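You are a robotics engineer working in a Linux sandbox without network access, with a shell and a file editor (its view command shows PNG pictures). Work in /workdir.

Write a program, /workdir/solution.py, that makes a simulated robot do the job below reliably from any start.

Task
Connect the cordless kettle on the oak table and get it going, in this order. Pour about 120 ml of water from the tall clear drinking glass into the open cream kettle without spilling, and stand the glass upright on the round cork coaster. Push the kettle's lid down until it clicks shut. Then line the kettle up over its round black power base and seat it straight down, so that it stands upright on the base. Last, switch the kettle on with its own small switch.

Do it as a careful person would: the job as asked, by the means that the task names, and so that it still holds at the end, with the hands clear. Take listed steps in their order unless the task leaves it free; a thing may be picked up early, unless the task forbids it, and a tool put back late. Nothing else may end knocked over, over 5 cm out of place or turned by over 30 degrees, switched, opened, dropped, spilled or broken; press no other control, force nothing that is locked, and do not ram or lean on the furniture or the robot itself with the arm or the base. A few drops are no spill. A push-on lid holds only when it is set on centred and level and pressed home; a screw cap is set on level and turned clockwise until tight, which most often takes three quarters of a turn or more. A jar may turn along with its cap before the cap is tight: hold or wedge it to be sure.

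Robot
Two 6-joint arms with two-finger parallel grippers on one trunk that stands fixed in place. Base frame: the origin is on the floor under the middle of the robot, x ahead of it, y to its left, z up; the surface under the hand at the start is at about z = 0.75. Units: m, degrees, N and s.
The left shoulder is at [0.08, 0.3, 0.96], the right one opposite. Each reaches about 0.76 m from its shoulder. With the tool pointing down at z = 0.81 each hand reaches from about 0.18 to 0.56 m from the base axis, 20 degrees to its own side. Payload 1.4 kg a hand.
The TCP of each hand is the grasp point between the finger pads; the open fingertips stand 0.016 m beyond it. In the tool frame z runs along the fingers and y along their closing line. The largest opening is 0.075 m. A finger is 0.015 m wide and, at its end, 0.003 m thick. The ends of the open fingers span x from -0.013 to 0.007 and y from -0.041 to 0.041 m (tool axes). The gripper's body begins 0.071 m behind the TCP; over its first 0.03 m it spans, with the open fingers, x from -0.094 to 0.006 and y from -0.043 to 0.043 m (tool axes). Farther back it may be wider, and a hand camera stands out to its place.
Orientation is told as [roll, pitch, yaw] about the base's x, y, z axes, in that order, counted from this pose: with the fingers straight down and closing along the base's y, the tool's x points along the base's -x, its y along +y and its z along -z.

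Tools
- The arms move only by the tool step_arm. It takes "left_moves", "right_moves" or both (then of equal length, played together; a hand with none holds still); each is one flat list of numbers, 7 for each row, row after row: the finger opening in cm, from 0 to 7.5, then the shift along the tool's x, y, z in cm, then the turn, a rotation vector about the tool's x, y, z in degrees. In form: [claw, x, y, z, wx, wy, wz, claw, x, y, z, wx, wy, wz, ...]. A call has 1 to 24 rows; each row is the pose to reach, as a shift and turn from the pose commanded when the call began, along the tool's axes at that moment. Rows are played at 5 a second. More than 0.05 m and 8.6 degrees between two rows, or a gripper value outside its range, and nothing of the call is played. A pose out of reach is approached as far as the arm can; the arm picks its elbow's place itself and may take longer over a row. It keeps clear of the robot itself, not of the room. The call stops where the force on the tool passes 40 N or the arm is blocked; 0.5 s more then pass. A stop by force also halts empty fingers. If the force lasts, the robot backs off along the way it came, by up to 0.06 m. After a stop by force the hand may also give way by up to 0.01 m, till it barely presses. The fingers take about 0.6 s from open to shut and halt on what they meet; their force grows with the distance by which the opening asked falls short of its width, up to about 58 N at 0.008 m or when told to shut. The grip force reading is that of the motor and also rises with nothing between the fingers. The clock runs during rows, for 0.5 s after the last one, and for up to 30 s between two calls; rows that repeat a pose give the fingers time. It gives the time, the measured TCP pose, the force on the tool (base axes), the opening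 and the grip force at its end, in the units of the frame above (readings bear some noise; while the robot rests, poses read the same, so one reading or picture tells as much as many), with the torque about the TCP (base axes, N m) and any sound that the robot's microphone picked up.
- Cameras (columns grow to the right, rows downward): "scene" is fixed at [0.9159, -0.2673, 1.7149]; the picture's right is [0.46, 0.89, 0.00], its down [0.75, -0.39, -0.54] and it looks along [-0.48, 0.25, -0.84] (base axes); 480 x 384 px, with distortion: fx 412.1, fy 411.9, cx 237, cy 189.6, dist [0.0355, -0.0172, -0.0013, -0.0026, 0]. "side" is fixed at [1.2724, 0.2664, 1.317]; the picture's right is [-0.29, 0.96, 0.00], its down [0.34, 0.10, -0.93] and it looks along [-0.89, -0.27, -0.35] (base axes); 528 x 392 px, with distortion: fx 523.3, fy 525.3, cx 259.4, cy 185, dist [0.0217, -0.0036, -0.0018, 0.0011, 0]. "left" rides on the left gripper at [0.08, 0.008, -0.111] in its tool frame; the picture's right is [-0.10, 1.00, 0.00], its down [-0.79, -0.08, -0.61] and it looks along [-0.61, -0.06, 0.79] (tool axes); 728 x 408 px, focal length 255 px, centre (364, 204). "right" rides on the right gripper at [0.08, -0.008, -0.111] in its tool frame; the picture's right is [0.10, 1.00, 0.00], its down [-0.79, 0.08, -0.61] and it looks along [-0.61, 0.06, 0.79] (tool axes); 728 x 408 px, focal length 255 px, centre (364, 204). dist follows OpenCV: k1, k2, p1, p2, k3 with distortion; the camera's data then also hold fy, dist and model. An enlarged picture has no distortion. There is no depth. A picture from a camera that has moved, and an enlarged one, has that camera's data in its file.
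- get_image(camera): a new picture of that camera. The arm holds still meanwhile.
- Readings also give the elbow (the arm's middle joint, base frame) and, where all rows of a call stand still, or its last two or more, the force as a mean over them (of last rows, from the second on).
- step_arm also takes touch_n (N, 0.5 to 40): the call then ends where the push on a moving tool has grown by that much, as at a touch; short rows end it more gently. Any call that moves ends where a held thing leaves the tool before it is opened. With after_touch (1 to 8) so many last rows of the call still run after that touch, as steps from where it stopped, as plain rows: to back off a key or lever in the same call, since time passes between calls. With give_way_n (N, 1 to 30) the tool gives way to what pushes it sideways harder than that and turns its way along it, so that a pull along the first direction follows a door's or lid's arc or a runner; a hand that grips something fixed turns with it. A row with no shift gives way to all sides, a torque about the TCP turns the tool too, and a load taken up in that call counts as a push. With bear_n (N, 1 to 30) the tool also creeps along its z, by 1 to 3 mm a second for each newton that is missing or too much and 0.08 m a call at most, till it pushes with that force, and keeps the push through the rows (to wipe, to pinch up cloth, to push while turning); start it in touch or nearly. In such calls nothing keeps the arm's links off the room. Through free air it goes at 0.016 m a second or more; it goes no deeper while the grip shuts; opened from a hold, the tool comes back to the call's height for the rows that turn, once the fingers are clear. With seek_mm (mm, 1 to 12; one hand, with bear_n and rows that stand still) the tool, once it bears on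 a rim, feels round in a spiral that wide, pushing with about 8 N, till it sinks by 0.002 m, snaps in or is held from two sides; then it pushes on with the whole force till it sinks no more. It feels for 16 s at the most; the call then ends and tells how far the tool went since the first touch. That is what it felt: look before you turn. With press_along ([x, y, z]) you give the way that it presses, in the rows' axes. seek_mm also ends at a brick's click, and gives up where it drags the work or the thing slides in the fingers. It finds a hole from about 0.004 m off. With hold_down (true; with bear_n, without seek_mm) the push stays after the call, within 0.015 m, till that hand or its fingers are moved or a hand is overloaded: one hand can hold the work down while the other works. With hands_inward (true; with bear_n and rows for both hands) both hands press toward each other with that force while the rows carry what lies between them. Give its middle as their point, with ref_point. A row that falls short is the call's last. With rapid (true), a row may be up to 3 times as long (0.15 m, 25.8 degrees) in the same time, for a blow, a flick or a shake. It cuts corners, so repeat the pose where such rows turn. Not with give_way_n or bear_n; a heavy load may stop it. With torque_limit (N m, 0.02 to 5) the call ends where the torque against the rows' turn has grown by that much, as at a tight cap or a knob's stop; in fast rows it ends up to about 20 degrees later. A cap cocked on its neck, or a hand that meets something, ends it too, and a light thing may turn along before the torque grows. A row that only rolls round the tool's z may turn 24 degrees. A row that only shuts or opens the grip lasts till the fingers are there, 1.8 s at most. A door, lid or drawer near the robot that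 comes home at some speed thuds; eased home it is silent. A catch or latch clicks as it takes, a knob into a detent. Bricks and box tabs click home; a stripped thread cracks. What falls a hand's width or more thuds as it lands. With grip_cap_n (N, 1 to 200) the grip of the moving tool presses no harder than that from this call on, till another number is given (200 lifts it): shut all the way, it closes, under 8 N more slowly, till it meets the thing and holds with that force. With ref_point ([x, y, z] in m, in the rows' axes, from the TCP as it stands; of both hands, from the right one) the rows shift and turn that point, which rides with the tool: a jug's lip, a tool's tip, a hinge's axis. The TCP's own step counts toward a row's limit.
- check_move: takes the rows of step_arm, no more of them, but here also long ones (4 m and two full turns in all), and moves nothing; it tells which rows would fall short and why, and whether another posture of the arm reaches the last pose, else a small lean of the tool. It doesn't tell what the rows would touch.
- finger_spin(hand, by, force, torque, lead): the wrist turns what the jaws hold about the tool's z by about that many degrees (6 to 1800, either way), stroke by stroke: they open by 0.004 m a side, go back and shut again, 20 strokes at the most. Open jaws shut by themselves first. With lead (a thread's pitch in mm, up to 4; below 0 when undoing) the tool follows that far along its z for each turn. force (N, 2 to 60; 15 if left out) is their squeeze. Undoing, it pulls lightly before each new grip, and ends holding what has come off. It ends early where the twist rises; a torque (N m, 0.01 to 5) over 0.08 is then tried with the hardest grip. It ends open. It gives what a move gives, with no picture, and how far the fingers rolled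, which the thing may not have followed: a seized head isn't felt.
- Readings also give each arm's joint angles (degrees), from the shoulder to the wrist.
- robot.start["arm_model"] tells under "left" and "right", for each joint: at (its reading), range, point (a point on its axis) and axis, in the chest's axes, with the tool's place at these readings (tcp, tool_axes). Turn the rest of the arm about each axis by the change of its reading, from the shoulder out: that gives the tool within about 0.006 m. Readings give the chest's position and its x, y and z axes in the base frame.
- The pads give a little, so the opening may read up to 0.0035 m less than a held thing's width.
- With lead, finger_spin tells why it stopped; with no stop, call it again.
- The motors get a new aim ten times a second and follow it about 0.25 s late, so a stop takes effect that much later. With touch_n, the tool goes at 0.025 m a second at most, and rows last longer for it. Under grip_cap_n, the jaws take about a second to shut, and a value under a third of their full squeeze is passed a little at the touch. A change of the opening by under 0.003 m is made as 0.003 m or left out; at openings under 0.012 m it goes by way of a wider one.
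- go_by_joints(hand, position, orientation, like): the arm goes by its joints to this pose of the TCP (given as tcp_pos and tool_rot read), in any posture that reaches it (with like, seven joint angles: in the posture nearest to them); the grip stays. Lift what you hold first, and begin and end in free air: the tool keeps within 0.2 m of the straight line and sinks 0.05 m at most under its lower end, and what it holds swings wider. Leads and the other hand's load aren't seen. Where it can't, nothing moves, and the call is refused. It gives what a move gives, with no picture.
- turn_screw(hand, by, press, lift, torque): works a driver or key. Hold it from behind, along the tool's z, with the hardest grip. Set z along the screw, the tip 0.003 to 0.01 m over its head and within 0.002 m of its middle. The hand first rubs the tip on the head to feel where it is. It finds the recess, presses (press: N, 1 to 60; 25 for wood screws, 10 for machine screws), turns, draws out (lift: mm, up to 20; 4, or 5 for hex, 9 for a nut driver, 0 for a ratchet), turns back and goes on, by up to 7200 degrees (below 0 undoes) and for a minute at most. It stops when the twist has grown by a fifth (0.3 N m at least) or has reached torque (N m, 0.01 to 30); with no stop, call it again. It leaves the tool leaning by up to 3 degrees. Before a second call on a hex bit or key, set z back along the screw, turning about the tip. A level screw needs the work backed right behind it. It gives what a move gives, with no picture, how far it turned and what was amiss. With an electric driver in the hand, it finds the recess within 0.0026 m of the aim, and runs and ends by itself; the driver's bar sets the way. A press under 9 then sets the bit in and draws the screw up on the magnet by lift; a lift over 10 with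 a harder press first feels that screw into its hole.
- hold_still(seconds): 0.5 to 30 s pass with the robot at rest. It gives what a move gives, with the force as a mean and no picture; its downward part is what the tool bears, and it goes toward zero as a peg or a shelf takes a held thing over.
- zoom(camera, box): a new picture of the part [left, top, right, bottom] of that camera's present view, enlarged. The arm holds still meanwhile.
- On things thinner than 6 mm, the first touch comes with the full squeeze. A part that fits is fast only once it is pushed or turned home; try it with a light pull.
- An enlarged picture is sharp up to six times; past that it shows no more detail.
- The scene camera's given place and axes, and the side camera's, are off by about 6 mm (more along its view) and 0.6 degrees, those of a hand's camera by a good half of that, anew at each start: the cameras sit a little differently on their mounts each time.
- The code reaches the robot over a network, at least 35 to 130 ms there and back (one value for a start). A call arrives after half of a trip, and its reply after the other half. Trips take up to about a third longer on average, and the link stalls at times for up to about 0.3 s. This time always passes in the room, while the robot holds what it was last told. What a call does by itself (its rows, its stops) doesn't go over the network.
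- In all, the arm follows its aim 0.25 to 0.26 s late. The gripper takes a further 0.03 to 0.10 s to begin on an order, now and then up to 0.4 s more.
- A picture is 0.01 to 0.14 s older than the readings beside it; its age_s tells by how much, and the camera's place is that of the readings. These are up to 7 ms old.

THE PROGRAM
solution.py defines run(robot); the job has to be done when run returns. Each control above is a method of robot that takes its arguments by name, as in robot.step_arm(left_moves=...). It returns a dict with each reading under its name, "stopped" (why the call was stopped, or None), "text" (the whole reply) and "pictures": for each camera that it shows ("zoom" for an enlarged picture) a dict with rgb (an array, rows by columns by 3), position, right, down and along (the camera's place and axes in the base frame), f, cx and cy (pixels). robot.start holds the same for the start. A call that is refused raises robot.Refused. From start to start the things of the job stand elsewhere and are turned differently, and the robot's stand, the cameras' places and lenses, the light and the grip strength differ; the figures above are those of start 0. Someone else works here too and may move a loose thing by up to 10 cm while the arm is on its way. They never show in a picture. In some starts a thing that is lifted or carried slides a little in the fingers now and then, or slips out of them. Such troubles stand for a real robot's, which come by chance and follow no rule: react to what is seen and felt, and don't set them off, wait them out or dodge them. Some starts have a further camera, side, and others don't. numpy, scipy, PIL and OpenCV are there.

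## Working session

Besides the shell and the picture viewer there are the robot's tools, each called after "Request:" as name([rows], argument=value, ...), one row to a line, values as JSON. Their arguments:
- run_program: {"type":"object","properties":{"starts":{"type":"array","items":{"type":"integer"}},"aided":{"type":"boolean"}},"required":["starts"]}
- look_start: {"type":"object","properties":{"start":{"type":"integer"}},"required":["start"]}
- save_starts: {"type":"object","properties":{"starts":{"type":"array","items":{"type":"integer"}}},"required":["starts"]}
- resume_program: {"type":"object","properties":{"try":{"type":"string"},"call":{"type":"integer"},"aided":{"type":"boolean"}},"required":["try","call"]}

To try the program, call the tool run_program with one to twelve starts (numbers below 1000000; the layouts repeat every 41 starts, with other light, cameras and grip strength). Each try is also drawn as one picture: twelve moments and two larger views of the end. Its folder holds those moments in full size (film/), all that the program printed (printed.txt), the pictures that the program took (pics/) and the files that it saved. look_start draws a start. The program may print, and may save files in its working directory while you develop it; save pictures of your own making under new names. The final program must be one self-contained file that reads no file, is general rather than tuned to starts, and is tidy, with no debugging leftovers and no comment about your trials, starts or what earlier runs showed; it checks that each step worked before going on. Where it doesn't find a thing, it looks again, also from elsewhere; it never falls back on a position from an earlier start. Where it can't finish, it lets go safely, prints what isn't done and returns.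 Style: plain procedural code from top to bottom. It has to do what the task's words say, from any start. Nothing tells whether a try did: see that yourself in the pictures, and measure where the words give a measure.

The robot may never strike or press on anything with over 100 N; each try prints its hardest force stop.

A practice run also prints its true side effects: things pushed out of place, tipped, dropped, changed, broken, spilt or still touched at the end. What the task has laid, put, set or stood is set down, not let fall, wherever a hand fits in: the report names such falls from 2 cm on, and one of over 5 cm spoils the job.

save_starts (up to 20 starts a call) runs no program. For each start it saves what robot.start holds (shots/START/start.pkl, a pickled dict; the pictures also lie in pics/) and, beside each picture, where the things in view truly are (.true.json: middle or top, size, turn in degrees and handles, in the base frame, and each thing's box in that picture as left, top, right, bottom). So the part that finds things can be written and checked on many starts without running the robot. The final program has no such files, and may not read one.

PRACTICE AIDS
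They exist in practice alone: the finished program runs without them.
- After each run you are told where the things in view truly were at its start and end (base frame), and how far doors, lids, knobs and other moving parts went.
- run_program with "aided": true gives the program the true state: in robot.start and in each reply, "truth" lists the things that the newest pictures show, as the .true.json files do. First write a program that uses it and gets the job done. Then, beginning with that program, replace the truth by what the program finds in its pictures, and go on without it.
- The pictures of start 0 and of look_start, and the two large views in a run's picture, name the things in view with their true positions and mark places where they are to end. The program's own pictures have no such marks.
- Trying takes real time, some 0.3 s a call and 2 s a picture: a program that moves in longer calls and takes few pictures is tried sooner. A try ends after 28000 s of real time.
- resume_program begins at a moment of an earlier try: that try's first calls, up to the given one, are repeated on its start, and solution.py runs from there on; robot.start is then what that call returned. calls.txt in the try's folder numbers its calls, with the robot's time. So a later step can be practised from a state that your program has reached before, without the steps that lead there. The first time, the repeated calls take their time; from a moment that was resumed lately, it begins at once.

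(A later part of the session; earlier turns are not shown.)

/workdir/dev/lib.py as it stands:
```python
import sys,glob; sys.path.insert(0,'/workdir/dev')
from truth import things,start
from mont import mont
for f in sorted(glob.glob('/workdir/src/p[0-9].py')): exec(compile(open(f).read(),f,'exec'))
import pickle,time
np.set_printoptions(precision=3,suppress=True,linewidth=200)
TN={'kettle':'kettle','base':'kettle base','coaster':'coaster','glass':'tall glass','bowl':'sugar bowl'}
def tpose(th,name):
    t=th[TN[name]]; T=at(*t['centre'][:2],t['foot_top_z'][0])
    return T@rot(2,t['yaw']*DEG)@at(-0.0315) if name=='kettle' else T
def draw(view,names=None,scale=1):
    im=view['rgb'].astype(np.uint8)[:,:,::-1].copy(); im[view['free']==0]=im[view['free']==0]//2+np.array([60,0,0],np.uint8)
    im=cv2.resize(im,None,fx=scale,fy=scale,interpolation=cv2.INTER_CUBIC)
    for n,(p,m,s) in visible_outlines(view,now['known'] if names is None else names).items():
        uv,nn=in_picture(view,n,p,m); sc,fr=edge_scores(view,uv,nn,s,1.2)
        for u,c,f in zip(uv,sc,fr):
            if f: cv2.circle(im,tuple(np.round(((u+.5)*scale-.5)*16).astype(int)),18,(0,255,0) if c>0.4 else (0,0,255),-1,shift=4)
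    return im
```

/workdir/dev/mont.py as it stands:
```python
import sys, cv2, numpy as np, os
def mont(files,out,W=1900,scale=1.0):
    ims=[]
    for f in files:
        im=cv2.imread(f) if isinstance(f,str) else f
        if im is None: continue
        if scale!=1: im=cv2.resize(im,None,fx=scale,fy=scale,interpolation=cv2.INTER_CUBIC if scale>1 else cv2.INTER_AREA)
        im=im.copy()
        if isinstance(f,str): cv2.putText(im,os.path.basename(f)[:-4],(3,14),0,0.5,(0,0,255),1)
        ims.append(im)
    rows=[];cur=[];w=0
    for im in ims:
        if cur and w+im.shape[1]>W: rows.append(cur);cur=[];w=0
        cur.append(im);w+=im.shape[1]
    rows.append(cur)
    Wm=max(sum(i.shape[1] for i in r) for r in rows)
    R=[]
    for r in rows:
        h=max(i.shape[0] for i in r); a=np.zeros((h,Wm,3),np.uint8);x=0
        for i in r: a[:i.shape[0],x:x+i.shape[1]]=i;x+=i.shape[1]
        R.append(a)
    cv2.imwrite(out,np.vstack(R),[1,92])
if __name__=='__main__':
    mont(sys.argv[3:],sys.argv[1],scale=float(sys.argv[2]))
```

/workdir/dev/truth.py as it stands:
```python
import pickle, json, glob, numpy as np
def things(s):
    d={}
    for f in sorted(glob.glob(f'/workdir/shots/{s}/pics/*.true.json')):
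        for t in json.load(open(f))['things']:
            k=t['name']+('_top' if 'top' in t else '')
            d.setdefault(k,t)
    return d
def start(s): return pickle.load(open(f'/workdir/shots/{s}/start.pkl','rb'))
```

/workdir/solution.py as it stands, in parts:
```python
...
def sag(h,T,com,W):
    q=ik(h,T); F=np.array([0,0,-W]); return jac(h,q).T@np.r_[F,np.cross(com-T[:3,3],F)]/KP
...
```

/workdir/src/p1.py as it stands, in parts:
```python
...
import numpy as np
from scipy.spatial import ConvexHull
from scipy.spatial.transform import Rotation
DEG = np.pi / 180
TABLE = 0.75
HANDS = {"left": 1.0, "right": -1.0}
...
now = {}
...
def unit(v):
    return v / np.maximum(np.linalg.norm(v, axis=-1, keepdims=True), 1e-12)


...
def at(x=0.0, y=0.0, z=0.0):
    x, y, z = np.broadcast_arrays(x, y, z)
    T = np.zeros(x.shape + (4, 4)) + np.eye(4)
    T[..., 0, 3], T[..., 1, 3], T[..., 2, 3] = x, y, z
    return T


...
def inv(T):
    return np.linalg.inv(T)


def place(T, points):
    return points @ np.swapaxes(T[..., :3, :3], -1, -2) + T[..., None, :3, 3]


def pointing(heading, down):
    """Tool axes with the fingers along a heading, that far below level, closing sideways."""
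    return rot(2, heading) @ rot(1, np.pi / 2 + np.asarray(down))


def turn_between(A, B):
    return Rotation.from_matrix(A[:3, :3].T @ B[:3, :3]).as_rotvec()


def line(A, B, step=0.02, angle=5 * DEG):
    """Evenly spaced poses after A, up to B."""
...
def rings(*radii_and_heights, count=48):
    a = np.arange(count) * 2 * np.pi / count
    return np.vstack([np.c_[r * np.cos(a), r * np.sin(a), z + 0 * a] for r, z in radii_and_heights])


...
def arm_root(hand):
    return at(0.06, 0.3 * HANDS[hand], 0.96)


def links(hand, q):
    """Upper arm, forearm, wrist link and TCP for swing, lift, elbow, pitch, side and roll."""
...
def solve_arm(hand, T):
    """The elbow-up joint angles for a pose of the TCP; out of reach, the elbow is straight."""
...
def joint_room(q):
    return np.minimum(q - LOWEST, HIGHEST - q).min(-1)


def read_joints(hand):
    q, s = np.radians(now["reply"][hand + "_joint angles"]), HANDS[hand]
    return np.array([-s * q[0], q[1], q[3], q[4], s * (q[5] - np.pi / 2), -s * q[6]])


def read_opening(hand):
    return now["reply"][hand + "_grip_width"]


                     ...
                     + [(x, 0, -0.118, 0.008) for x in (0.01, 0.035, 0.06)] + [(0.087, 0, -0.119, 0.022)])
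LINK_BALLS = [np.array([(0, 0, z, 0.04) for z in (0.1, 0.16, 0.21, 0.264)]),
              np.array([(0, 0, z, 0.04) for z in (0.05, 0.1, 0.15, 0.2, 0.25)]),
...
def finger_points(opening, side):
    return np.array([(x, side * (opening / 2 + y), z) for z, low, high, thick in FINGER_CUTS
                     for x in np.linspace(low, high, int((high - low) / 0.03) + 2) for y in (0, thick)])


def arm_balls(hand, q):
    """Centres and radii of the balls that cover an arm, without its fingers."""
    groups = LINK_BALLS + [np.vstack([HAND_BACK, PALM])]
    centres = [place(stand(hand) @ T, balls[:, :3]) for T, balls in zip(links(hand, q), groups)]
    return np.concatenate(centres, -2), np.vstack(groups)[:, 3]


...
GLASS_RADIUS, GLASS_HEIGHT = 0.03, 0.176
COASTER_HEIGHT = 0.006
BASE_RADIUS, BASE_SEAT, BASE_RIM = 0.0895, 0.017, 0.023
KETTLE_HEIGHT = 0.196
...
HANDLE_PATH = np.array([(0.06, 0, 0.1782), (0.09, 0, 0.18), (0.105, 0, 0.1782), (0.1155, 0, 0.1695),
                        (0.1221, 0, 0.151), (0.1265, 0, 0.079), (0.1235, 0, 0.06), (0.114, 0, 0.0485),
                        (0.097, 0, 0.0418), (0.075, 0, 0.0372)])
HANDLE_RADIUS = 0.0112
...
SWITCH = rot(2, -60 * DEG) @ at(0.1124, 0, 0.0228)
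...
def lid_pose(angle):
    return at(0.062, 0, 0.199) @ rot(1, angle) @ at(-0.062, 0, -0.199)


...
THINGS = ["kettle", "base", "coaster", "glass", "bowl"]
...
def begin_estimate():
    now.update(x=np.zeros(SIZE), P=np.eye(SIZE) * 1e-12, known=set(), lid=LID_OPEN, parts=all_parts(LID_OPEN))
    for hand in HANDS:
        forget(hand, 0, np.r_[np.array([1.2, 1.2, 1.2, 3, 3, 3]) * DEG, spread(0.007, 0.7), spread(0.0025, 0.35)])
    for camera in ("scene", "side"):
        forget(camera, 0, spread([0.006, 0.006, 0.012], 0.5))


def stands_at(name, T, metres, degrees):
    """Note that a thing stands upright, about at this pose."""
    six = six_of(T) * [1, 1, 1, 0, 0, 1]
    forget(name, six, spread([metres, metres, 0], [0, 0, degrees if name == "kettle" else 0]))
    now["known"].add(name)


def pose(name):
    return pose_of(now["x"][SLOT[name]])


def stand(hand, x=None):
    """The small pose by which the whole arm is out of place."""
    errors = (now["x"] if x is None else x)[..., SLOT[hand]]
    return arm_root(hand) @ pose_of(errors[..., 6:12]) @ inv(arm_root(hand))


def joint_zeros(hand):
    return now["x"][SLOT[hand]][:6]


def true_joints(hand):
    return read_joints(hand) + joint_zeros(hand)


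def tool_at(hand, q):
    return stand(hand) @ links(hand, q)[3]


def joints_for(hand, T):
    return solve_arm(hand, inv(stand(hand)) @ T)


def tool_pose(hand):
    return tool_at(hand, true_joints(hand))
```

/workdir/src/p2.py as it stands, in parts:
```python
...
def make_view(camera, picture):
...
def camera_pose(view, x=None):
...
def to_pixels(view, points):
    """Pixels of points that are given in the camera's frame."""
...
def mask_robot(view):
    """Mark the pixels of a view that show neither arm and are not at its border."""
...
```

View /workdir/v/a.jpg

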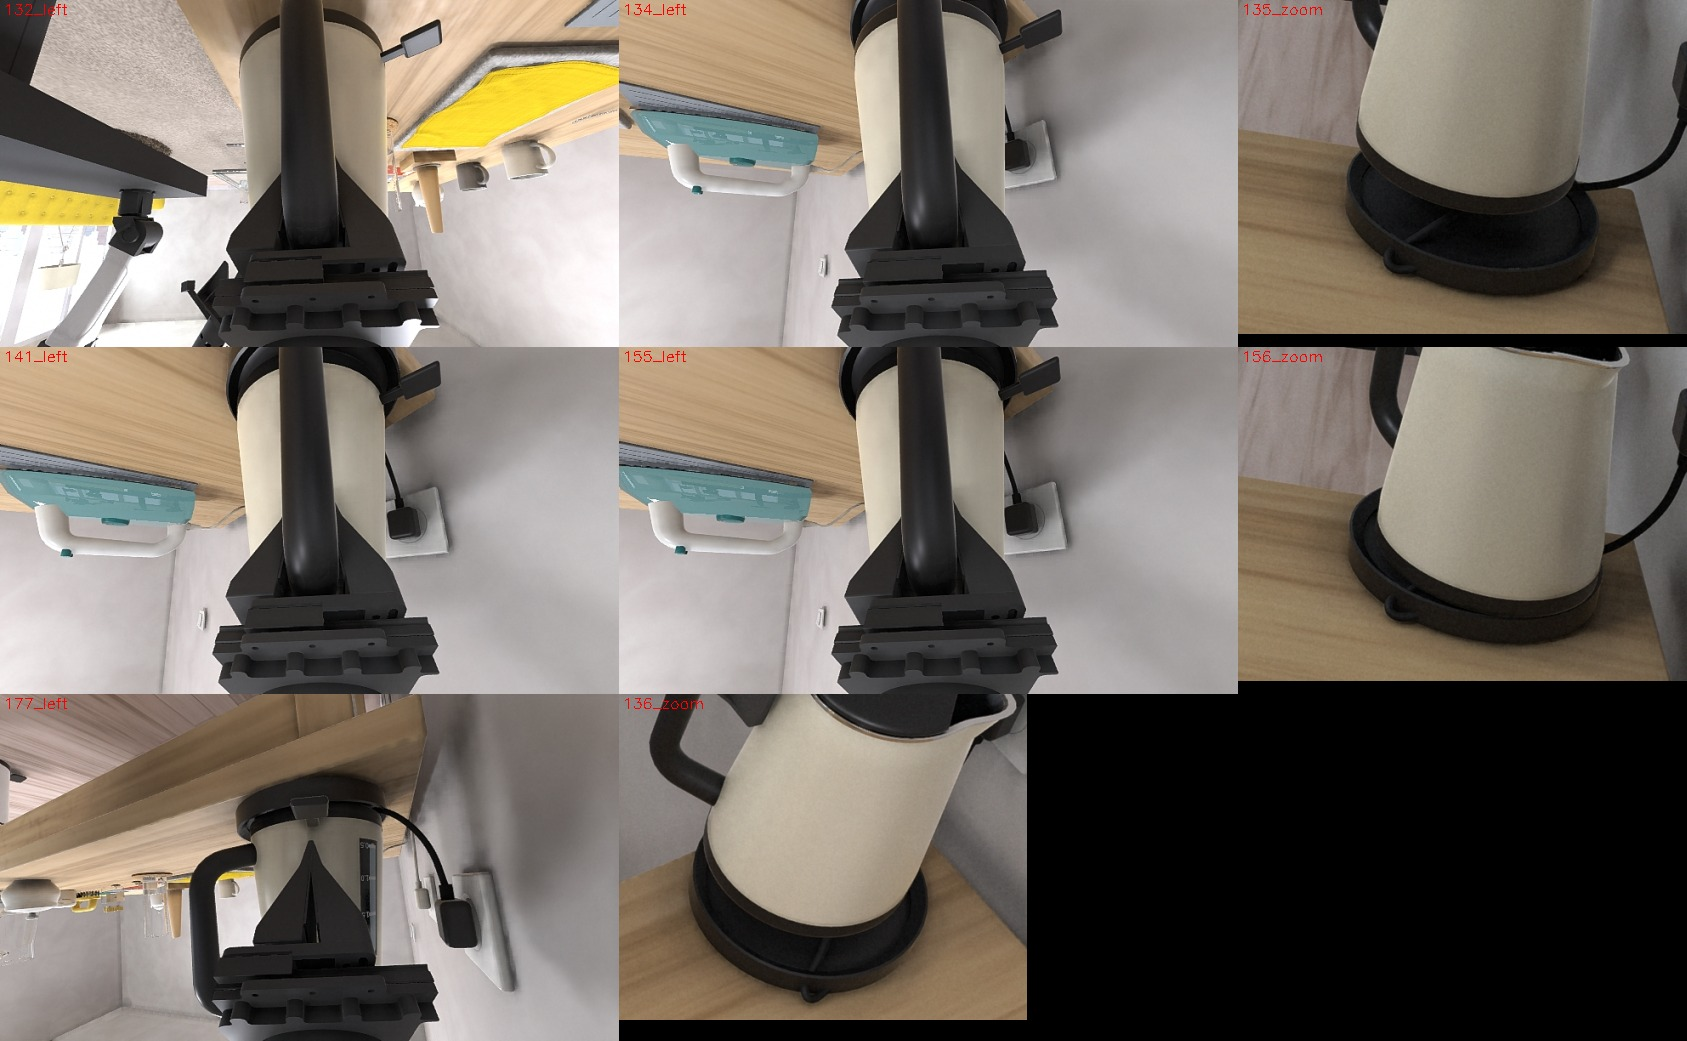

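```bash
cd /workdir; cat dev/e7.py | head -30; cat > src/p3.py <<'E'

# ---------------------------------------------------------------- clearance

BULK = {"glass": (GLASS_RADIUS, GLASS_HEIGHT), "coaster": (0.05, COASTER_HEIGHT),
        "base": (0.091, BASE_RIM), "bowl": (0.046, 0.095)}
SHELL = {"glass": rings(*[(GLASS_RADIUS, z) for z in np.linspace(0, GLASS_HEIGHT, 7)], count=8),
         "kettle": np.vstack([rings((0.079, 0), (0.076, 0.06), (0.069, 0.12), (0.061, 0.196), count=14),
                              HANDLE_PATH + [HANDLE_RADIUS, 0, 0], [(-0.076, 0, 0.19)],
                              place(SWITCH, np.array([(0.014, -0.012, 0), (0.014, 0.012, 0)]))])}


def from_cylinder(points, radius, low, high):
    out = np.hypot(points[..., 0], points[..., 1]) - radius
    over = np.maximum(low - points[..., 2], points[..., 2] - high)
    return np.hypot(np.maximum(out, 0), np.maximum(over, 0)) + np.minimum(np.maximum(out, over), 0)


def from_segment(points, a, b):
    a, b = np.array(a), np.array(b)
    share = np.clip((points - a) @ (b - a) / np.sum((b - a) ** 2), 0, 1)
    return np.linalg.norm(points - a - share[..., None] * (b - a), axis=-1)


def from_thing(name, T, points):
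    points = place(inv(T), points)
    if name != "kettle":
        return from_cylinder(points, BULK[name][0], 0, BULK[name][1])
    on_lid = place(inv(lid_pose(now["lid"])), points)
    gaps = [from_cylinder(points, np.interp(points[..., 2], [0.03, 0.196], [0.078, 0.06]), 0, KETTLE_HEIGHT),
            from_segment(points, (-0.05, 0, 0.183), (-0.064, 0, 0.188)) - 0.012,
            from_segment(points, SWITCH[:3, 3] * [0.6, 0.6, 1], SWITCH[:3, 3]) - 0.013,
            np.maximum(from_cylinder(on_lid, 0.0585, 0.192, 0.204), -0.042 - on_lid[..., 0]),
            from_cylinder(on_lid + [0.011, 0, 0], 0.013, 0.2, 0.226)]
    bends = HANDLE_PATH[[0, 2, 4, 5, 7, 9]]
    return np.min(gaps + [from_segment(points, a, b) - HANDLE_RADIUS for a, b in zip(bends, bends[1:])], 0)


def from_room(hand, points):
    """Distance from the trunk, the wall with its plugs, the table's crowded ends and the other arm."""
    x, y, z = np.moveaxis(points, -1, 0)
    wall = now["wall"]
    gaps = [np.maximum(x - 0.14, z - 0.81), np.hypot(x - 0.01, y) - 0.045,
            from_cylinder(np.stack([x - 0.06, np.abs(y) - 0.3, z], -1), 0.05, 0.8, 0.98),
            wall - y, from_segment(points, (0.3, wall - 0.015, 0.89), (0.8, wall - 0.015, 0.89)) - 0.03,
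            np.max([y + 0.49, z - 0.97, 0.27 - x], 0), np.max([0.7 - x, z - 0.9, 0.05 - y], 0)]
    other = other_hand(hand)
    elbow, wrist, tool = [(stand(other) @ T)[:3, 3] for T in links(other, true_joints(other))[1:]]
    hub, camera = place(tool_pose(other), np.array([(-0.0442, 0, -0.1664), (0.087, 0, -0.119)]))
    palm = place(tool_pose(other), np.array([(-0.0442, 0, -0.07)]))[0]
    limbs = [(arm_root(other)[:3, 3], elbow, 0.055), (elbow, wrist, 0.05), (wrist, hub, 0.06),
             (hub, palm, 0.07), (palm, tool, 0.05), (palm, camera, 0.03)]
    return np.min(gaps + [from_segment(points, a, b) - radius for a, b, radius in limbs], 0)


def other_hand(hand):
    return "left" if hand == "right" else "right"


def margin(hand, q, opening, touching=None, grip=None):
    """The least room that an arm has at true joint angles, to things and to its joints' ends.

    The fingers may touch the thing named. With a grip, the tool's pose on it, that thing rides along.
    """
    tool = tool_at(hand, q)
    centres, radii = arm_balls(hand, q)
    fingers = place(tool, np.vstack([finger_points(opening, side) for side in (-1, 1)]))
    points = np.concatenate([centres[..., 2:, :], fingers], -2)
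    radii = np.r_[radii[2:], np.zeros(fingers.shape[-2])]
    gaps = [points[..., 2] - TABLE - radii]
    if grip is not None:
        points = np.concatenate([points, place(tool @ inv(grip), SHELL[touching])], -2)
        radii = np.r_[radii, np.zeros(len(SHELL[touching]))]
    gaps.append(from_room(hand, points) - radii)
    for name in now["known"]:
        if name != touching:
            gaps.append(from_thing(name, pose(name), points) - radii)
        elif grip is None:
            gaps.append(from_thing(name, pose(name), points[..., radii > 0, :]) - radii[radii > 0])
    return np.minimum(np.concatenate(gaps, -1).min(-1), 0.008 + 0.2 * joint_room(q - joint_zeros(hand)))


def room_at(hand, poses, opening, touching=None, grip=None):
    return margin(hand, joints_for(hand, poses), opening, touching, grip)


# ---------------------------------------------------------------- moving

FINGERS_DOWN = np.diag([-1.0, 1.0, -1.0])
WIDEST = 0.075
CENTRE = {"glass": (0, 0, 0.06), "kettle": (0.01, 0, 0.09)}


def call(name, **arguments):
    reply = getattr(now["robot"], name)(**arguments)
    if "left_tcp_pos" in reply:
        now["reply"] = reply
        now["clicks"] += "click" in reply["text"]
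    return reply


def read_pose(hand):
    T = at(*now["reply"][hand + "_tcp_pos"])
    T[:3, :3] = Rotation.from_euler("xyz", now["reply"][hand + "_tool_rot"], True).as_matrix() @ FINGERS_DOWN
    return T


def play(hand, aims):
    """Send commanded poses as the rows of one call."""
    first = now["aim"][hand]
    rows = [np.r_[100 * now["opening"][hand], 100 * (inv(first) @ T)[:3, 3], turn_between(first, T) / DEG]
            for T in aims]
    reply = call("step_arm", **{hand + "_moves": np.concatenate(rows).tolist()})
    now["aim"][hand] = aims[-1]
    if reply["stopped"]:
        now["aim"][hand], now["trim"][hand] = read_pose(hand), np.zeros(6)
        raise RuntimeError(f"the {hand} arm stopped: {reply['stopped']}")


def set_opening(hand, opening):
    now["opening"][hand] = opening
    play(hand, [now["aim"][hand]])


def drive(hand, path, step=0.04, angle=8 * DEG, sag=0.0):
    """Take an arm through true joint angles, easing in and out and aiming off by its trim and sag."""
    path = np.atleast_2d(path)
    now["wanted"][hand] = path[-1]
    path = np.vstack([solve_arm(hand, now["aim"][hand]), path - joint_zeros(hand) + now["trim"][hand] - sag])
    fine = np.linspace(0, len(path) - 1, 20 * len(path))
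    path = np.array([np.interp(fine, np.arange(len(path)), column) for column in path.T]).T
    poses = links(hand, path)[3]
    steps = inv(poses[:-1]) @ poses[1:]
    rows = np.r_[0, np.cumsum(np.maximum(np.linalg.norm(steps[:, :3, 3], axis=1) / step,
                                         Rotation.from_matrix(steps[:, :3, :3]).magnitude() / angle))]
    calls = int(rows[-1] / 22) + 1
    count = int(rows[-1] / calls) + 3
    speeds = np.minimum(np.minimum(np.arange(count) + 1, count - np.arange(count)), 3)
    for done in range(calls):
        marks = (done + np.cumsum(speeds) / speeds.sum()) * rows[-1] / calls
        play(hand, links(hand, np.array([np.interp(marks, rows, column) for column in path.T]).T)[3])


def move(hand, goal, step=0.02):
    """Take the empty hand along a straight line."""
    drive(hand, joints_for(hand, line(tool_pose(hand), goal)), step, 6 * DEG)


def learn_trim(hand):
    """From now on aim off by what the last move has fallen short; gives that shortfall at the TCP."""
    lacking = now["wanted"][hand] - true_joints(hand)
    now["trim"][hand] = now["trim"][hand] + np.clip(lacking, -2.5 * DEG, 2.5 * DEG)
    return np.linalg.norm(tool_at(hand, now["wanted"][hand])[:3, 3] - tool_pose(hand)[:3, 3])


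def take_up_aim(hand):
    """Make sure that the pose which the robot holds as commanded is the one that is noted here."""
    T = read_pose(hand)
    turns = Rotation.from_matrix(T[:3, :3] @ FINGERS_DOWN).as_euler("xyz", True)
    call("go_by_joints", hand=hand, position=T[:3, 3].tolist(), orientation=turns.tolist(),
         like=list(now["reply"][hand + "_joint angles"]))
    now["aim"][hand] = T


def route(hand, nodes):
    """The cheapest way by straight joint moves from the first node to the second; tight spots cost dearly."""
    opening = max(now["opening"][hand], read_opening(hand))
    room = margin(hand, nodes, opening)
    least = min(0.015, room[:2].min() - 0.003)
    nodes = nodes[room >= least]
    a, b = np.triu_indices(len(nodes), 1)
    shares = np.linspace(0, 1, 18)[:, None]
    between = nodes[a, None] + shares * (nodes[b] - nodes[a])[:, None]
    room = np.concatenate([margin(hand, part, opening) for part in np.array_split(between, len(a) // 100 + 1)])
    lengths = np.linalg.norm((nodes[b] - nodes[a]) * [1, 1, 1, 0.5, 0.5, 0.3], axis=1)
    costs = np.zeros((len(nodes), len(nodes)))
    costs[a, b] = (room.min(1) >= least) * (0.1 + lengths * (1 + np.mean((0.04 / np.maximum(room, 0.008)) ** 2, 1)))
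    next_node = dijkstra(costs, directed=False, indices=1, return_predecessors=True)[1]
    order = [0]
    while order[-1] > 1 or len(order) == 1:
        order.append(next_node[order[-1]])
    return nodes[order[1:]] if order[-1] == 1 else None


def travel(hand, goal, opening):
    """Take the empty hand to a pose, by a way that keeps clear of everything."""
    now["opening"][hand], now["trim"][hand] = opening, np.zeros(6)
    ends = np.array([tool_pose(hand), goal])
    nearby = [at(z=up) @ ends @ at(z=-back) for up, back in ((0, 0), (0.06, 0), (0, 0.06), (0.08, 0.06), (0.16, 0.04))]
    poses = np.concatenate(nearby + [survey_poses(hand)])
    x, y, z, heading, down = np.random.default_rng(0).uniform(
        (0.2, -0.1, 1.0, -1.6, 0.2), (0.55, 0.42, 1.25, 0.8, 1.2), (30, 5)).T
    aloft = at(x, y * HANDS[hand], z) @ pointing(heading * HANDS[hand], down)
    for nodes in (poses, np.concatenate([poses, aloft])):
        way = route(hand, joints_for(hand, nodes))
        if way is not None:
            break
    else:
        raise RuntimeError(f"the {hand} arm finds no free way")
    for q in way:
        drive(hand, q)
    if np.linalg.norm(read_pose(hand)[:3, 3] - now["aim"][hand][:3, 3]) > 0.02:
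        take_up_aim(hand)
        drive(hand, way[-1])


def back_off(hand, touching=None):
    """Draw the hand some centimetres away from what it is at, the way that leaves most room."""
    T = tool_pose(hand)
    level = unit(T[:3, 2] * [1, 1, 0])
    ways = [-T[:3, 2], -level, (0, 0, 1), unit([0, 0, 1] - level), unit([0, 0, 2.5] - level)]
    poses = at(*np.moveaxis(np.array(ways)[:, None] * np.linspace(0.015, 0.075, 5)[:, None], -1, 0)) @ T
    opening = read_opening(hand)
    merit = np.minimum(room_at(hand, poses, opening, touching).min(1), 0.012) * 4
    merit += np.minimum(room_at(hand, poses[:, -1], opening), 0.03)
    move(hand, poses[merit.argmax(), -1])


def survey_poses(hand):
    side = HANDS[hand]
    return np.array([at(0.25, 0.29 * side, 1.085) @ pointing(-20 * DEG * side, 60 * DEG),
                     at(0.36, 0.38 * side, 1.08) @ pointing(-55 * DEG * side, 55 * DEG)])
E
python3 - <<'E'
import re
p='/workdir/src/p1.py'; s=open(p).read()
s=s.replace("from scipy.spatial import ConvexHull","from scipy.sparse.csgraph import dijkstra\nfrom scipy.spatial import ConvexHull")
s=s.replace("LINK_BALLS = [np.array([(0, 0, z, 0.04) for z in (0.1, 0.16, 0.21, 0.264)]),","LINK_BALLS = [np.array([(0, 0, z, 0.05) for z in (0.03, 0.09, 0.15, 0.21, 0.264)]),")
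open(p,'w').write(s)
E
cat > dev/harness.py <<'E'


# ======== development harness (not part of the final program)
import pickle, time, traceback, zlib
np.set_printoptions(precision=3, suppress=True, linewidth=200)
H = dict(log=[], truth={}, t0=time.time(), n=0)
TN = {'kettle': 'kettle', 'base': 'kettle base', 'coaster': 'coaster', 'glass': 'tall glass', 'bowl': 'sugar bowl'}
def note_truth(r):
    for t in r.get("truth") or []:
        H["truth"][t["name"] + ("_top" if "top" in t else "")] = dict(t, n=H['n'])
def slim(r):
    r = {k: v for k, v in r.items() if k != 'truth'}
    if r.get('pictures'):
        r['pictures'] = {c: dict(p, rgb=cv2.imencode('.png', np.asarray(p['rgb'], np.uint8))[1].tobytes()) for c, p in r['pictures'].items()}
    return r
class Spy:
    def __init__(s, robot):
        s.r = robot; s.start = robot.start; s.Refused = robot.Refused; note_truth(robot.start)
        H['log'].append(dict(name='start', kw={}, r=slim(robot.start), truth=dict(H['truth'])))
    def __getattr__(s, name):
        def f(**kw):
            r = getattr(s.r, name)(**kw); H['n'] += 1; note_truth(r)
            H['log'].append(dict(name=name, kw=kw, r=slim(r), truth=dict(H['truth']), aim=dict(now.get('aim', {})), wanted=dict(now.get('wanted', {})),
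                state={k: (now[k].copy() if hasattr(now[k], 'copy') else now[k]) for k in ('x', 'P', 'known', 'lid', 'held') if k in now} if r.get('pictures') else dict(x=now['x'].copy())))
            odd = [l for l in r['text'].split('\n') if l.startswith('heard') or 'out of reach' in l]
            if odd or r.get('stopped'): print('   #%d' % H['n'], r.get('stopped') or '', odd)
            return r
        return f
real_run = run
def run(robot):
    try: real_run(Spy(robot))
    except Exception: traceback.print_exc(file=__import__('sys').stdout)
    finally:
        pickle.dump(H['log'], open('log.pkl', 'wb')); print('calls', H['n'], 'sim', now['reply']['time'], 'real %.0f cpu %.0f' % (time.time() - H['t0'], time.process_time()))
E
cat > dev/s1.py <<'E'

def look(camera, around=None, radius=None):
    if around is None:
        return make_view(camera, call("get_image", camera=camera)["pictures"][camera])
    whole = dict(now["whole"][camera], joints={hand: read_joints(hand) for hand in HANDS})
    spot = place(inv(camera_pose(whole)), np.array([around]))[0]
    size = np.array(whole["rgb"].shape[1::-1])
    half = np.minimum(size * np.maximum(radius * whole["f"][0] / np.linalg.norm(spot) / size[1], 1 / 12), size / 2)
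    middle = np.clip(to_pixels(whole, spot), half, size - half)
    box = np.r_[middle - half, middle + half].round().astype(int).tolist()
    return make_view(camera, call("zoom", camera=camera, box=box)["pictures"]["zoom"])

def run(robot):
    now.update(robot=robot, reply=robot.start, clicks=0, wall=0.475, wanted={})
    begin_estimate()
    now["whole"] = {camera: make_view(camera, picture) for camera, picture in robot.start["pictures"].items()}
    now.update(aim={hand: read_pose(hand) for hand in HANDS}, trim={hand: np.zeros(6) for hand in HANDS},
               opening=dict.fromkeys(HANDS, WIDEST))
    for hand in HANDS:
        move(hand, at(z=0.1) @ tool_pose(hand), 0.04)
        take_up_aim(hand)
        drive(hand, joints_for(hand, survey_poses(hand)[0]))
    for i in range(2):
        for hand in HANDS:
            if i: drive(hand, joints_for(hand, survey_poses(hand)[1]))
        for hand in HANDS: look(hand)
        for c in set(now['whole']) - set(HANDS):
            if c == 'scene' or i == 0:
                look(c, (0.5, -0.22, 0.82), 0.25); look(c, (0.5, 0.15, 0.87), 0.3)
        look('right', (0.47, -0.2, 0.82), 0.2)
        print(i, [(read_pose(h)[:3, 3] - now['aim'][h][:3, 3]) * 1000 for h in HANDS])
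E
cat src/p[123].py dev/s1.py dev/harness.py > solution.py
cat > dev/tc.py <<'E'
from lib import *
exec(open('/workdir/dev/s1.py').read())
for s in range(40):
    st=start(s); th=things(s); now.update(reply=st,wall=0.475); begin_estimate()
    for n in THINGS: stands_at(n,tpose(th,n),0.01,1)
    out=[]
    for h in HANDS:
        T=tool_pose(h); A,B=joints_for(h,survey_poses(h)); q=joints_for(h,at(z=0.1)@T); t=np.linspace(0,1,15)[:,None]
        out+=[room_at(h,line(T,at(z=.1)@T),.075).min(),margin(h,q+t*(A-q),.075).min(),margin(h,A+t*(B-A),.075).min(),joint_room(q)/DEG/1000]
    print(s,(np.array(out)*1000).round(0))
print(A/DEG,B/DEG)
E
cd dev; python3 tc.py
```

```text
def run(robot):
  begin(robot); kfull(); R=np.radians
  try:
    for h in SIDE: go_line(h,shifted(S['cmd'][h],[0,0,0.1]))
    h='left'
    def KK(x,y,yaw): return at(x,y,0.75)@rot(2,R(yaw))
    def stroke(name,g,w,K2,back):
        K=kpose(); T=K@g; OFFS[h]=np.zeros(6); print(name,np.degrees(ik(h,T)).round(0),np.degrees(ik(h,K2@g)).round(0))
        go_joint(h,tocmd(h,at(z=0.05)@T@at(z=-back)),claw=w); path(h,[T@at(z=-back*0.6)]); settle(h,T@at(z=-back*0.6)); call('get_image',camera=h); path(h,[T],step=0.015); ks(h,'in'); claw(h,0); ks(h,'grip'); tr('kettle lid'); call('get_image',camera=h)
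        L=line(K,K2,0.015,5)
        for i in range(0,len(L),6): path(h,[A@g for A in L[i:i+6]],angle=8); ks(h,'turn'); print('      want',L[i:i+6][-1][:2,3],np.degrees(np.arctan2(*L[i:i+6][-1][[1,0],0])).round(1),S['reply'][h+'_force'],S['truth']['kettle lid']['now'])
        zoom_at('side',[*K2[:2,3],0.92],0.35)
        claw(h,w); ks(h,'open'); go_line(h,S['cmd'][h]@at(z=-back),step=0.02); ks(h,'off'); go_line(h,shifted(S['cmd'][h],[0,0,0.05])); tr('kettle lid')
    stroke('handle',at(0.123,0,0.11)@tool4(210,35)@at(z=0.002),5,KK(0.48,0.02,75),0.07)
    go_joint(h,tool([0.3,0.25,1.1],-30,30)); go_joint(h,tool([0.33,0.08,1.1],-10,30))
    rim=lambda b,d:rot(2,R(b))@at(0.058,0,0.184)@rot(1,R(-6))@tool4(90,d)
    stroke('rim',rim(-142,40),4,KK(0.48,0.02,0),0.06)
    stroke('rim',rim(-142,40),4,KK(0.48,0.02,85),0.06)
    go_joint(h,tool([0.3,0.2,1.1],-30,30))
    # pour
    K=kpose(); h='right'; g=S['truth']['tall glass']['centre']; c=S['truth']['coaster']['centre']
    G=at(z=0.10)@tool4(0,24); G0=at(g[0],g[1],0.75)@rot(2,R(-30))
    go_joint(h,tocmd(h,G0@at(-0.08,0,0.1)@G)); call('get_image',camera=h); path(h,[G0@at(-0.07)@G]); settle(h,G0@at(-0.07)@G); call('get_image',camera=h)
    path(h,[G0@G],step=0.02); claw(h,0); show(h,'grip'); tr('tall glass'); call('get_image',camera=h)
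    def hold(As,W=4.7,step=0.03,angle=6):
        P=[]
        for A in As: OFFS[h]=-sag(h,A@G,(A@[0,0,0.06,1])[:3],W); P+=line(P[-1] if P else S['cmd'][h],withoff(h,A@G),step,angle)
        r=play(h,P); print('     ',r['time'],r['stopped'],'tool true',np.degrees(np.arccos((true(h)@inv(G))[2,2])).round(1),end=''); tr('tall glass'); return r
    hold([at(z=0.06)@G0]); call('get_image',camera=h)
    al=R([0,30,50,62,75,88]); inset=np.array([-0.1,-0.085,-0.055,-0.022,-0.02,-0.02]); up=np.array([0.02,0.02,0.02,0.008,0,0])
0 [ 19.  19. -41.   3.  20.  20. -15.   3.]
1 [ 19.  19. -41.   3.  20.  20. -15.   4.]
2 [ 18.  18. -41.   3.  10.  19. -15.   3.]
3 [ 19.  19. -41.   3.  19.  19. -15.   3.]
4 [ 18.  18. -41.   3.  19.  19. -15.   3.]
5 [ 19.  19. -41.   3.  38.  33. -15.   9.]
6 [ 17.  17. -41.   3.  20.  20. -15.   3.]
7 [ 17.  17. -41.   3.   5.  19. -15.   3.]
8 [ 18.  18. -41.   3.  19.  19. -15.   3.]
9 [ 10.  10. -41.   1.  19.  19. -15.   3.]
10 [ 18.  18. -41.   3.  39.  33. -15.   9.]
11 [ 19.  19. -41.   3.  37.  33. -15.   8.]
12 [ 18.  18. -41.   3. -41.   1. -15.   3.]
13 [ 19.  19. -41.   3.  19.  19. -15.   3.]
14 [ 19.  19. -41.   3.  17.  17. -15.   3.]
15 [ 19.  19. -41.   3. -27.   7. -15.   8.]
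16 [ 16.  16. -41.   2.  19.  19. -15.   3.]
17 [ 19.  19. -41.   3. -62. -62. -15. -20.]
18 [ 18.  18. -41.   3.  17.  17. -15.   3.]
19 [ 17.  17. -41.   3.  20.  20. -15.   3.]
20 [ 18.  18. -41.   3. -43.   1. -15.   3.]
21 [ 18.  18. -41.   3.  38.  33. -15.   9.]
22 [ 19.  19. -41.   3. -62. -62. -15. -20.]
23 [ 20.  20. -41.   3.  20.  20. -15.   3.]
24 [ 19.  19. -41.   3.  19.  19. -15.   3.]
25 [ 19.  19. -41.   3.  19.  19. -15.   3.]
26 [ 20.  20. -41.   3.  38.  33. -15.   9.]
27 [ 20.  20. -41.   3.  18.  18. -15.   3.]
28 [ 12.  12. -41.   1. -63. -63. -15. -20.]
29 [ 16.  16. -41.   2.  13.  17. -15.   3.]
30 [ 19.  19. -41.   3.  18.  18. -15.   3.]
31 [ 19.  19. -41.   3. -50.  -1. -15.   3.]
32 [ 17.  17. -41.   2. -19.   6. -15.   3.]
33 [ 19.  19. -41.   3.  19.  19. -15.   3.]
34 [ 19.  19. -41.   3.  20.  20. -15.   3.]
35 [ 18.  18. -41.   3.  19.  19. -15.   3.]
36 [ 19.  19. -41.   3.  19.  19. -15.   3.]
37 [ 19.  19. -41.   3.  39.  33. -15.   9.]
38 [ 19.  19. -41.   3.  19.  19. -15.   3.]
39 [ 19.  19. -41.   3.  19.  19. -15.   3.]
[ -2.079 -28.586 102.734  77.705  10.833 -19.355] [-25.787   7.143  74.921  91.539  34.484 -78.799]
```

```bash
cd /workdir; python3 - <<'E'
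p='/workdir/src/p3.py'; s=open(p).read()
a=s.index("def survey_poses")
s=s[:a]+'''def survey_poses(hand):
    """Poses above all things from which a hand's camera overlooks its side of the table."""
    spots = {"left": [(0.25, 0.29, -20, 60), (0.25, 0.16, 0, 55)], "right": [(0.25, -0.29, 20, 60), (0.33, -0.42, 40, 48)]}
    return np.array([at(x, y, 1.085) @ pointing(heading * DEG, down * DEG) for x, y, heading, down in spots[hand]])
'''
open(p,'w').write(s)
p='/workdir/dev/s1.py'; s=open(p).read()
s=s.replace("move(hand, at(z=0.1) @ tool_pose(hand), 0.04)","move(hand, at(*tool_pose(hand)[:2, 3], 1.01) @ pointing(0, 58 * DEG), 0.04)")
open(p,'w').write(s)
p='/workdir/dev/tc.py'; s=open(p).read()
s=s.replace("q=joints_for(h,at(z=0.1)@T)","U=at(*T[:2,3],1.01)@pointing(0,58*DEG); q=joints_for(h,U)").replace("line(T,at(z=.1)@T)","line(T,U)").replace("joint_room(q)/DEG/1000","joint_room(joints_for(h,line(T,U))).min()/DEG/1000")
open(p,'w').write(s)
E
cd dev; python3 tc.py | sort -k2 | awk 'NR%1==0' | head -50
```

```text
[ -2.079 -28.586 102.734  77.705  10.833 -19.355] [-39.084   0.269  83.27   86.784  41.073 -75.451]
32 [ 72.  33.  33.  27. -18.  23.   2.  18.]
15 [ 72.  33.  33.  27. -25.  23.   2.  24.]
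12 [ 72.  33.  33.  27. -42.  23.   2.  23.]
20 [ 72.  33.  33.  27. -43.  23.   2.  23.]
31 [ 72.  33.  33.  27. -50.  23.   2.  24.]
39 [66. 33. 33. 27. 41. 33.  2. 27.]
9 [72. 33. 33. 25. 24. 33.  2. 27.]
29 [72. 33. 33. 26. 12. 33.  2. 27.]
16 [72. 33. 33. 26. 46. 33.  2. 27.]
28 [72. 33. 33. 26. 58. 33.  2. 14.]
7 [72. 33. 33. 27.  3. 33.  2. 27.]
2 [72. 33. 33. 27.  9. 33.  2. 27.]
23 [72. 33. 33. 27. 18. 33.  2. 27.]
19 [72. 33. 33. 27. 30. 33.  2. 27.]
18 [72. 33. 33. 27. 35. 33.  2. 27.]
36 [72. 33. 33. 27. 36. 33.  2. 27.]
27 [72. 33. 33. 27. 38. 33.  2. 27.]
33 [72. 33. 33. 27. 40. 33.  2. 27.]
34 [72. 33. 33. 27. 40. 33.  2. 27.]
0 [72. 33. 33. 27. 41. 33.  2. 27.]
14 [72. 33. 33. 27. 41. 33.  2. 27.]
3 [72. 33. 33. 27. 41. 33.  2. 27.]
30 [72. 33. 33. 27. 41. 33.  2. 27.]
38 [72. 33. 33. 27. 41. 33.  2. 27.]
8 [72. 33. 33. 27. 41. 33.  2. 27.]
24 [72. 33. 33. 27. 42. 33.  2. 27.]
35 [72. 33. 33. 27. 42. 33.  2. 27.]
6 [72. 33. 33. 27. 51. 33.  2. 27.]
25 [72. 33. 33. 27. 52. 33.  2. 27.]
4 [72. 33. 33. 27. 52. 33.  2. 27.]
21 [72. 33. 33. 27. 55. 33.  2. 31.]
11 [72. 33. 33. 27. 56. 33.  2. 31.]
26 [72. 33. 33. 27. 56. 33.  2. 31.]
17 [72. 33. 33. 27. 60. 33.  2. 15.]
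22 [72. 33. 33. 27. 61. 33.  2. 15.]
1 [72. 33. 33. 27. 61. 33.  2. 27.]
5 [72. 33. 33. 27. 65. 33.  2. 31.]
10 [72. 33. 33. 27. 66. 33.  2. 32.]
37 [72. 33. 33. 27. 66. 33.  2. 32.]
13 [72. 33. 33. 27. 72. 33.  2. 27.]
```

```bash
cd /workdir; python3 - <<'E'
p='/workdir/src/p3.py'; s=open(p).read()
s=s.replace("(0.33, -0.42, 40, 48)","(0.31, -0.42, 40, 46)")
s+='''

def rise(hand):
    """Lift a hand straight up from where it starts, tipping it no more than its wrist needs."""
    T = tool_pose(hand)
    for height in (T[2, 3] + 0.07, 1.02):
        poses = at(*T[:2, 3], height) @ pointing(0, np.arange(90, 50, -3) * DEG)
        move(hand, poses[np.argmax(joint_room(joints_for(hand, poses)) > 0)], 0.04)
    take_up_aim(hand)
    drive(hand, joints_for(hand, survey_poses(hand)[0]))
'''
open(p,'w').write(s)
p='/workdir/dev/s1.py'; s=open(p).read()
a=s.index("        move(hand, at(*tool"); b=s.index("    for i in range(2)")
s=s[:a]+"        rise(hand)\n"+s[b:]
open(p,'w').write(s)
E
cat src/p[123].py dev/s1.py dev/harness.py > solution.py; python3 -c "import ast;ast.parse(open('solution.py').read())"
```

```text
(no output)
```

Request:
run_program(starts=[7], aided=true)

```text
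start 7: the program ran to its end; ended at 16 s after 22 calls; force stops 0; side effects: none; picture: runs/015_start7/film.png
truly, at the start (base frame, m): tall glass middle [0.354, -0.251, 0.838], turned 39.0 degrees; kettle middle [0.466, 0.012, 0.848], turned -5.0 degrees; coaster middle [0.491, -0.145, 0.753], turned -87.0 degrees; kettle lid middle [0.488, 0.011, 1.006], turned to 81.8 degrees (shut 0.0, open 82.0); kettle base top [0.434, 0.288, 0.767], turned 50.0 degrees; kettle switch middle [0.481, -0.086, 0.772], turned to 0.0 degrees (shut 0.0, open 14.0); sugar bowl lid middle [0.33, -0.36, 0.826], turned 90.0 degrees; kettle base middle [0.434, 0.288, 0.761], turned 50.0 degrees; sugar bowl middle [0.33, -0.36, 0.782], turned 90.0 degrees; kettle base cord middle [0.376, 0.46, 0.773]; kettle plug middle [0.32, 0.508, 0.89], turned 0.0 degrees; upholstery button middle [0.575, -0.39, 0.758], turned 90.0 degrees; iron plug middle [0.57, 0.508, 0.89], turned 0.0 degrees; upholstery button middle [0.57, -0.5, 0.758], turned 90.0 degrees; water jug middle [0.35, -0.6, 0.855], turned 120.0 degrees; iron heat dial middle [0.73, 0.185, 0.835], turned to 0.0 degrees (shut 0.0, open 270.0)
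truly, at the end (base frame, m): tall glass middle [0.354, -0.251, 0.838], turned 39.0 degrees; kettle middle [0.466, 0.012, 0.848], turned -5.0 degrees; coaster middle [0.491, -0.145, 0.753], turned -87.0 degrees; kettle lid middle [0.488, 0.011, 1.006], turned to 81.8 degrees (shut 0.0, open 82.0); kettle base top [0.434, 0.288, 0.767], turned 50.0 degrees; kettle switch middle [0.481, -0.086, 0.772], turned to 0.0 degrees (shut 0.0, open 14.0); sugar bowl lid middle [0.33, -0.36, 0.826], turned 90.0 degrees; sugar bowl middle [0.33, -0.36, 0.782], turned 90.0 degrees; water jug middle [0.35, -0.6, 0.855], turned 120.0 degrees; kettle base middle [0.434, 0.288, 0.761], turned 50.0 degrees; kettle plug middle [0.32, 0.508, 0.89], turned 0.0 degrees; upholstery button middle [0.575, -0.39, 0.758], turned 90.0 degrees; upholstery button middle [0.57, -0.5, 0.758], turned 90.0 degrees; lid middle [0.61, -0.6, 0.839], turned 90.0 degrees
truly, parts that move: kettle lid turns from 0 (shut) to 82 (open) degrees: 81.8 at the start, 81.8 to 81.8 on the way, 81.8 at the end; kettle switch turns from 0 (shut) to 14 (open) degrees: 0 at the start, 0 to 0 on the way, 0 at the end; iron heat dial turns from 0 (shut) to 270 (open) degrees: 0 at the start, 0 to 0 on the way, 0 at the end; dial turns from 0 (shut) to 355 (open) degrees: 0 at the start, 0 to 0 on the way, 0 at the end
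0 [array([ 0.3, -0.1,  0.9]), array([-0.1, -0.7,  0. ])]
   #17  ['right hand out of reach, approached as far as the arm can: row 6 (row 6: joint 4 at its end (1 is at the shoulder); short by 0.007 m and 1.0 degrees)']
1 [array([-1.1,  0.6, -0.7]), array([-3.1,  8.6, -3.1])]
calls 22 sim 15.5 real 20 cpu 1
```

```bash
cd /workdir; cat >> dev/lib.py <<'E'
def load(run):
    f=glob.glob('/workdir/runs/%03d_*/log.pkl'%run)[0]; log=pickle.load(open(f,'rb')); rep=None
    for l in log:
        if 'left_tcp_pos' in l['r']: rep=l['r']
        l['reply']=rep
    return log
def pic(p): return dict(p,rgb=cv2.imdecode(np.frombuffer(p['rgb'],np.uint8),1))
def view_of(l,c=None):
    now['reply']=l['reply']; k=c or list(l['r']['pictures'])[0]
    return make_view(c or l['kw']['camera'],pic(l['r']['pictures'][k]))
def bgr(v): return v['rgb'].astype(np.uint8)[:,:,::-1].copy()
E
cd dev; python3 -c "
from lib import *
log=load(15); now['reply']=log[0]['r']; begin_estimate()
for h in HANDS: print(joints_for(h,survey_poses(h))/DEG)
ims=[]
for i,l in enumerate(log[1:]):
    if l['r'].get('pictures'): v=view_of(l); mask_robot(v); ims.append(draw(v,[],0.85)); print(i+1,l['kw'],v['f'])
mont(ims,'../v/a.jpg',W=1900)
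"
```

```text
[[  2.079 -28.586 102.734  77.705 -10.833  19.355]
 [-46.954 -19.849  98.982  75.321  24.782 -41.251]]
[[ -2.079 -28.586 102.734  77.705  10.833 -19.355]
 [-43.098  -2.495  86.524  89.352  43.6   -80.448]]
9 {'camera': 'left'} [254.7 254.7]
10 {'camera': 'right'} [254.7 254.7]
11 {'camera': 'side', 'box': [96, 129, 451, 392]} [814.2 814.2]
12 {'camera': 'side', 'box': [168, 80, 502, 328]} [866.7 866.7]
13 {'camera': 'scene', 'box': [35, 153, 324, 384]} [693.9 693.9]
14 {'camera': 'scene', 'box': [146, 108, 480, 376]} [598. 598.]
15 {'camera': 'right', 'box': [178, 11, 553, 221]} [494.5 494.5]
18 {'camera': 'left'} [254.7 254.7]
19 {'camera': 'right'} [254.7 254.7]
20 {'camera': 'scene', 'box': [35, 153, 324, 384]} [693.9 693.9]
21 {'camera': 'scene', 'box': [146, 108, 480, 376]} [598. 598.]
22 {'camera': 'right', 'box': [213, 0, 581, 206]} [504. 504.]
```

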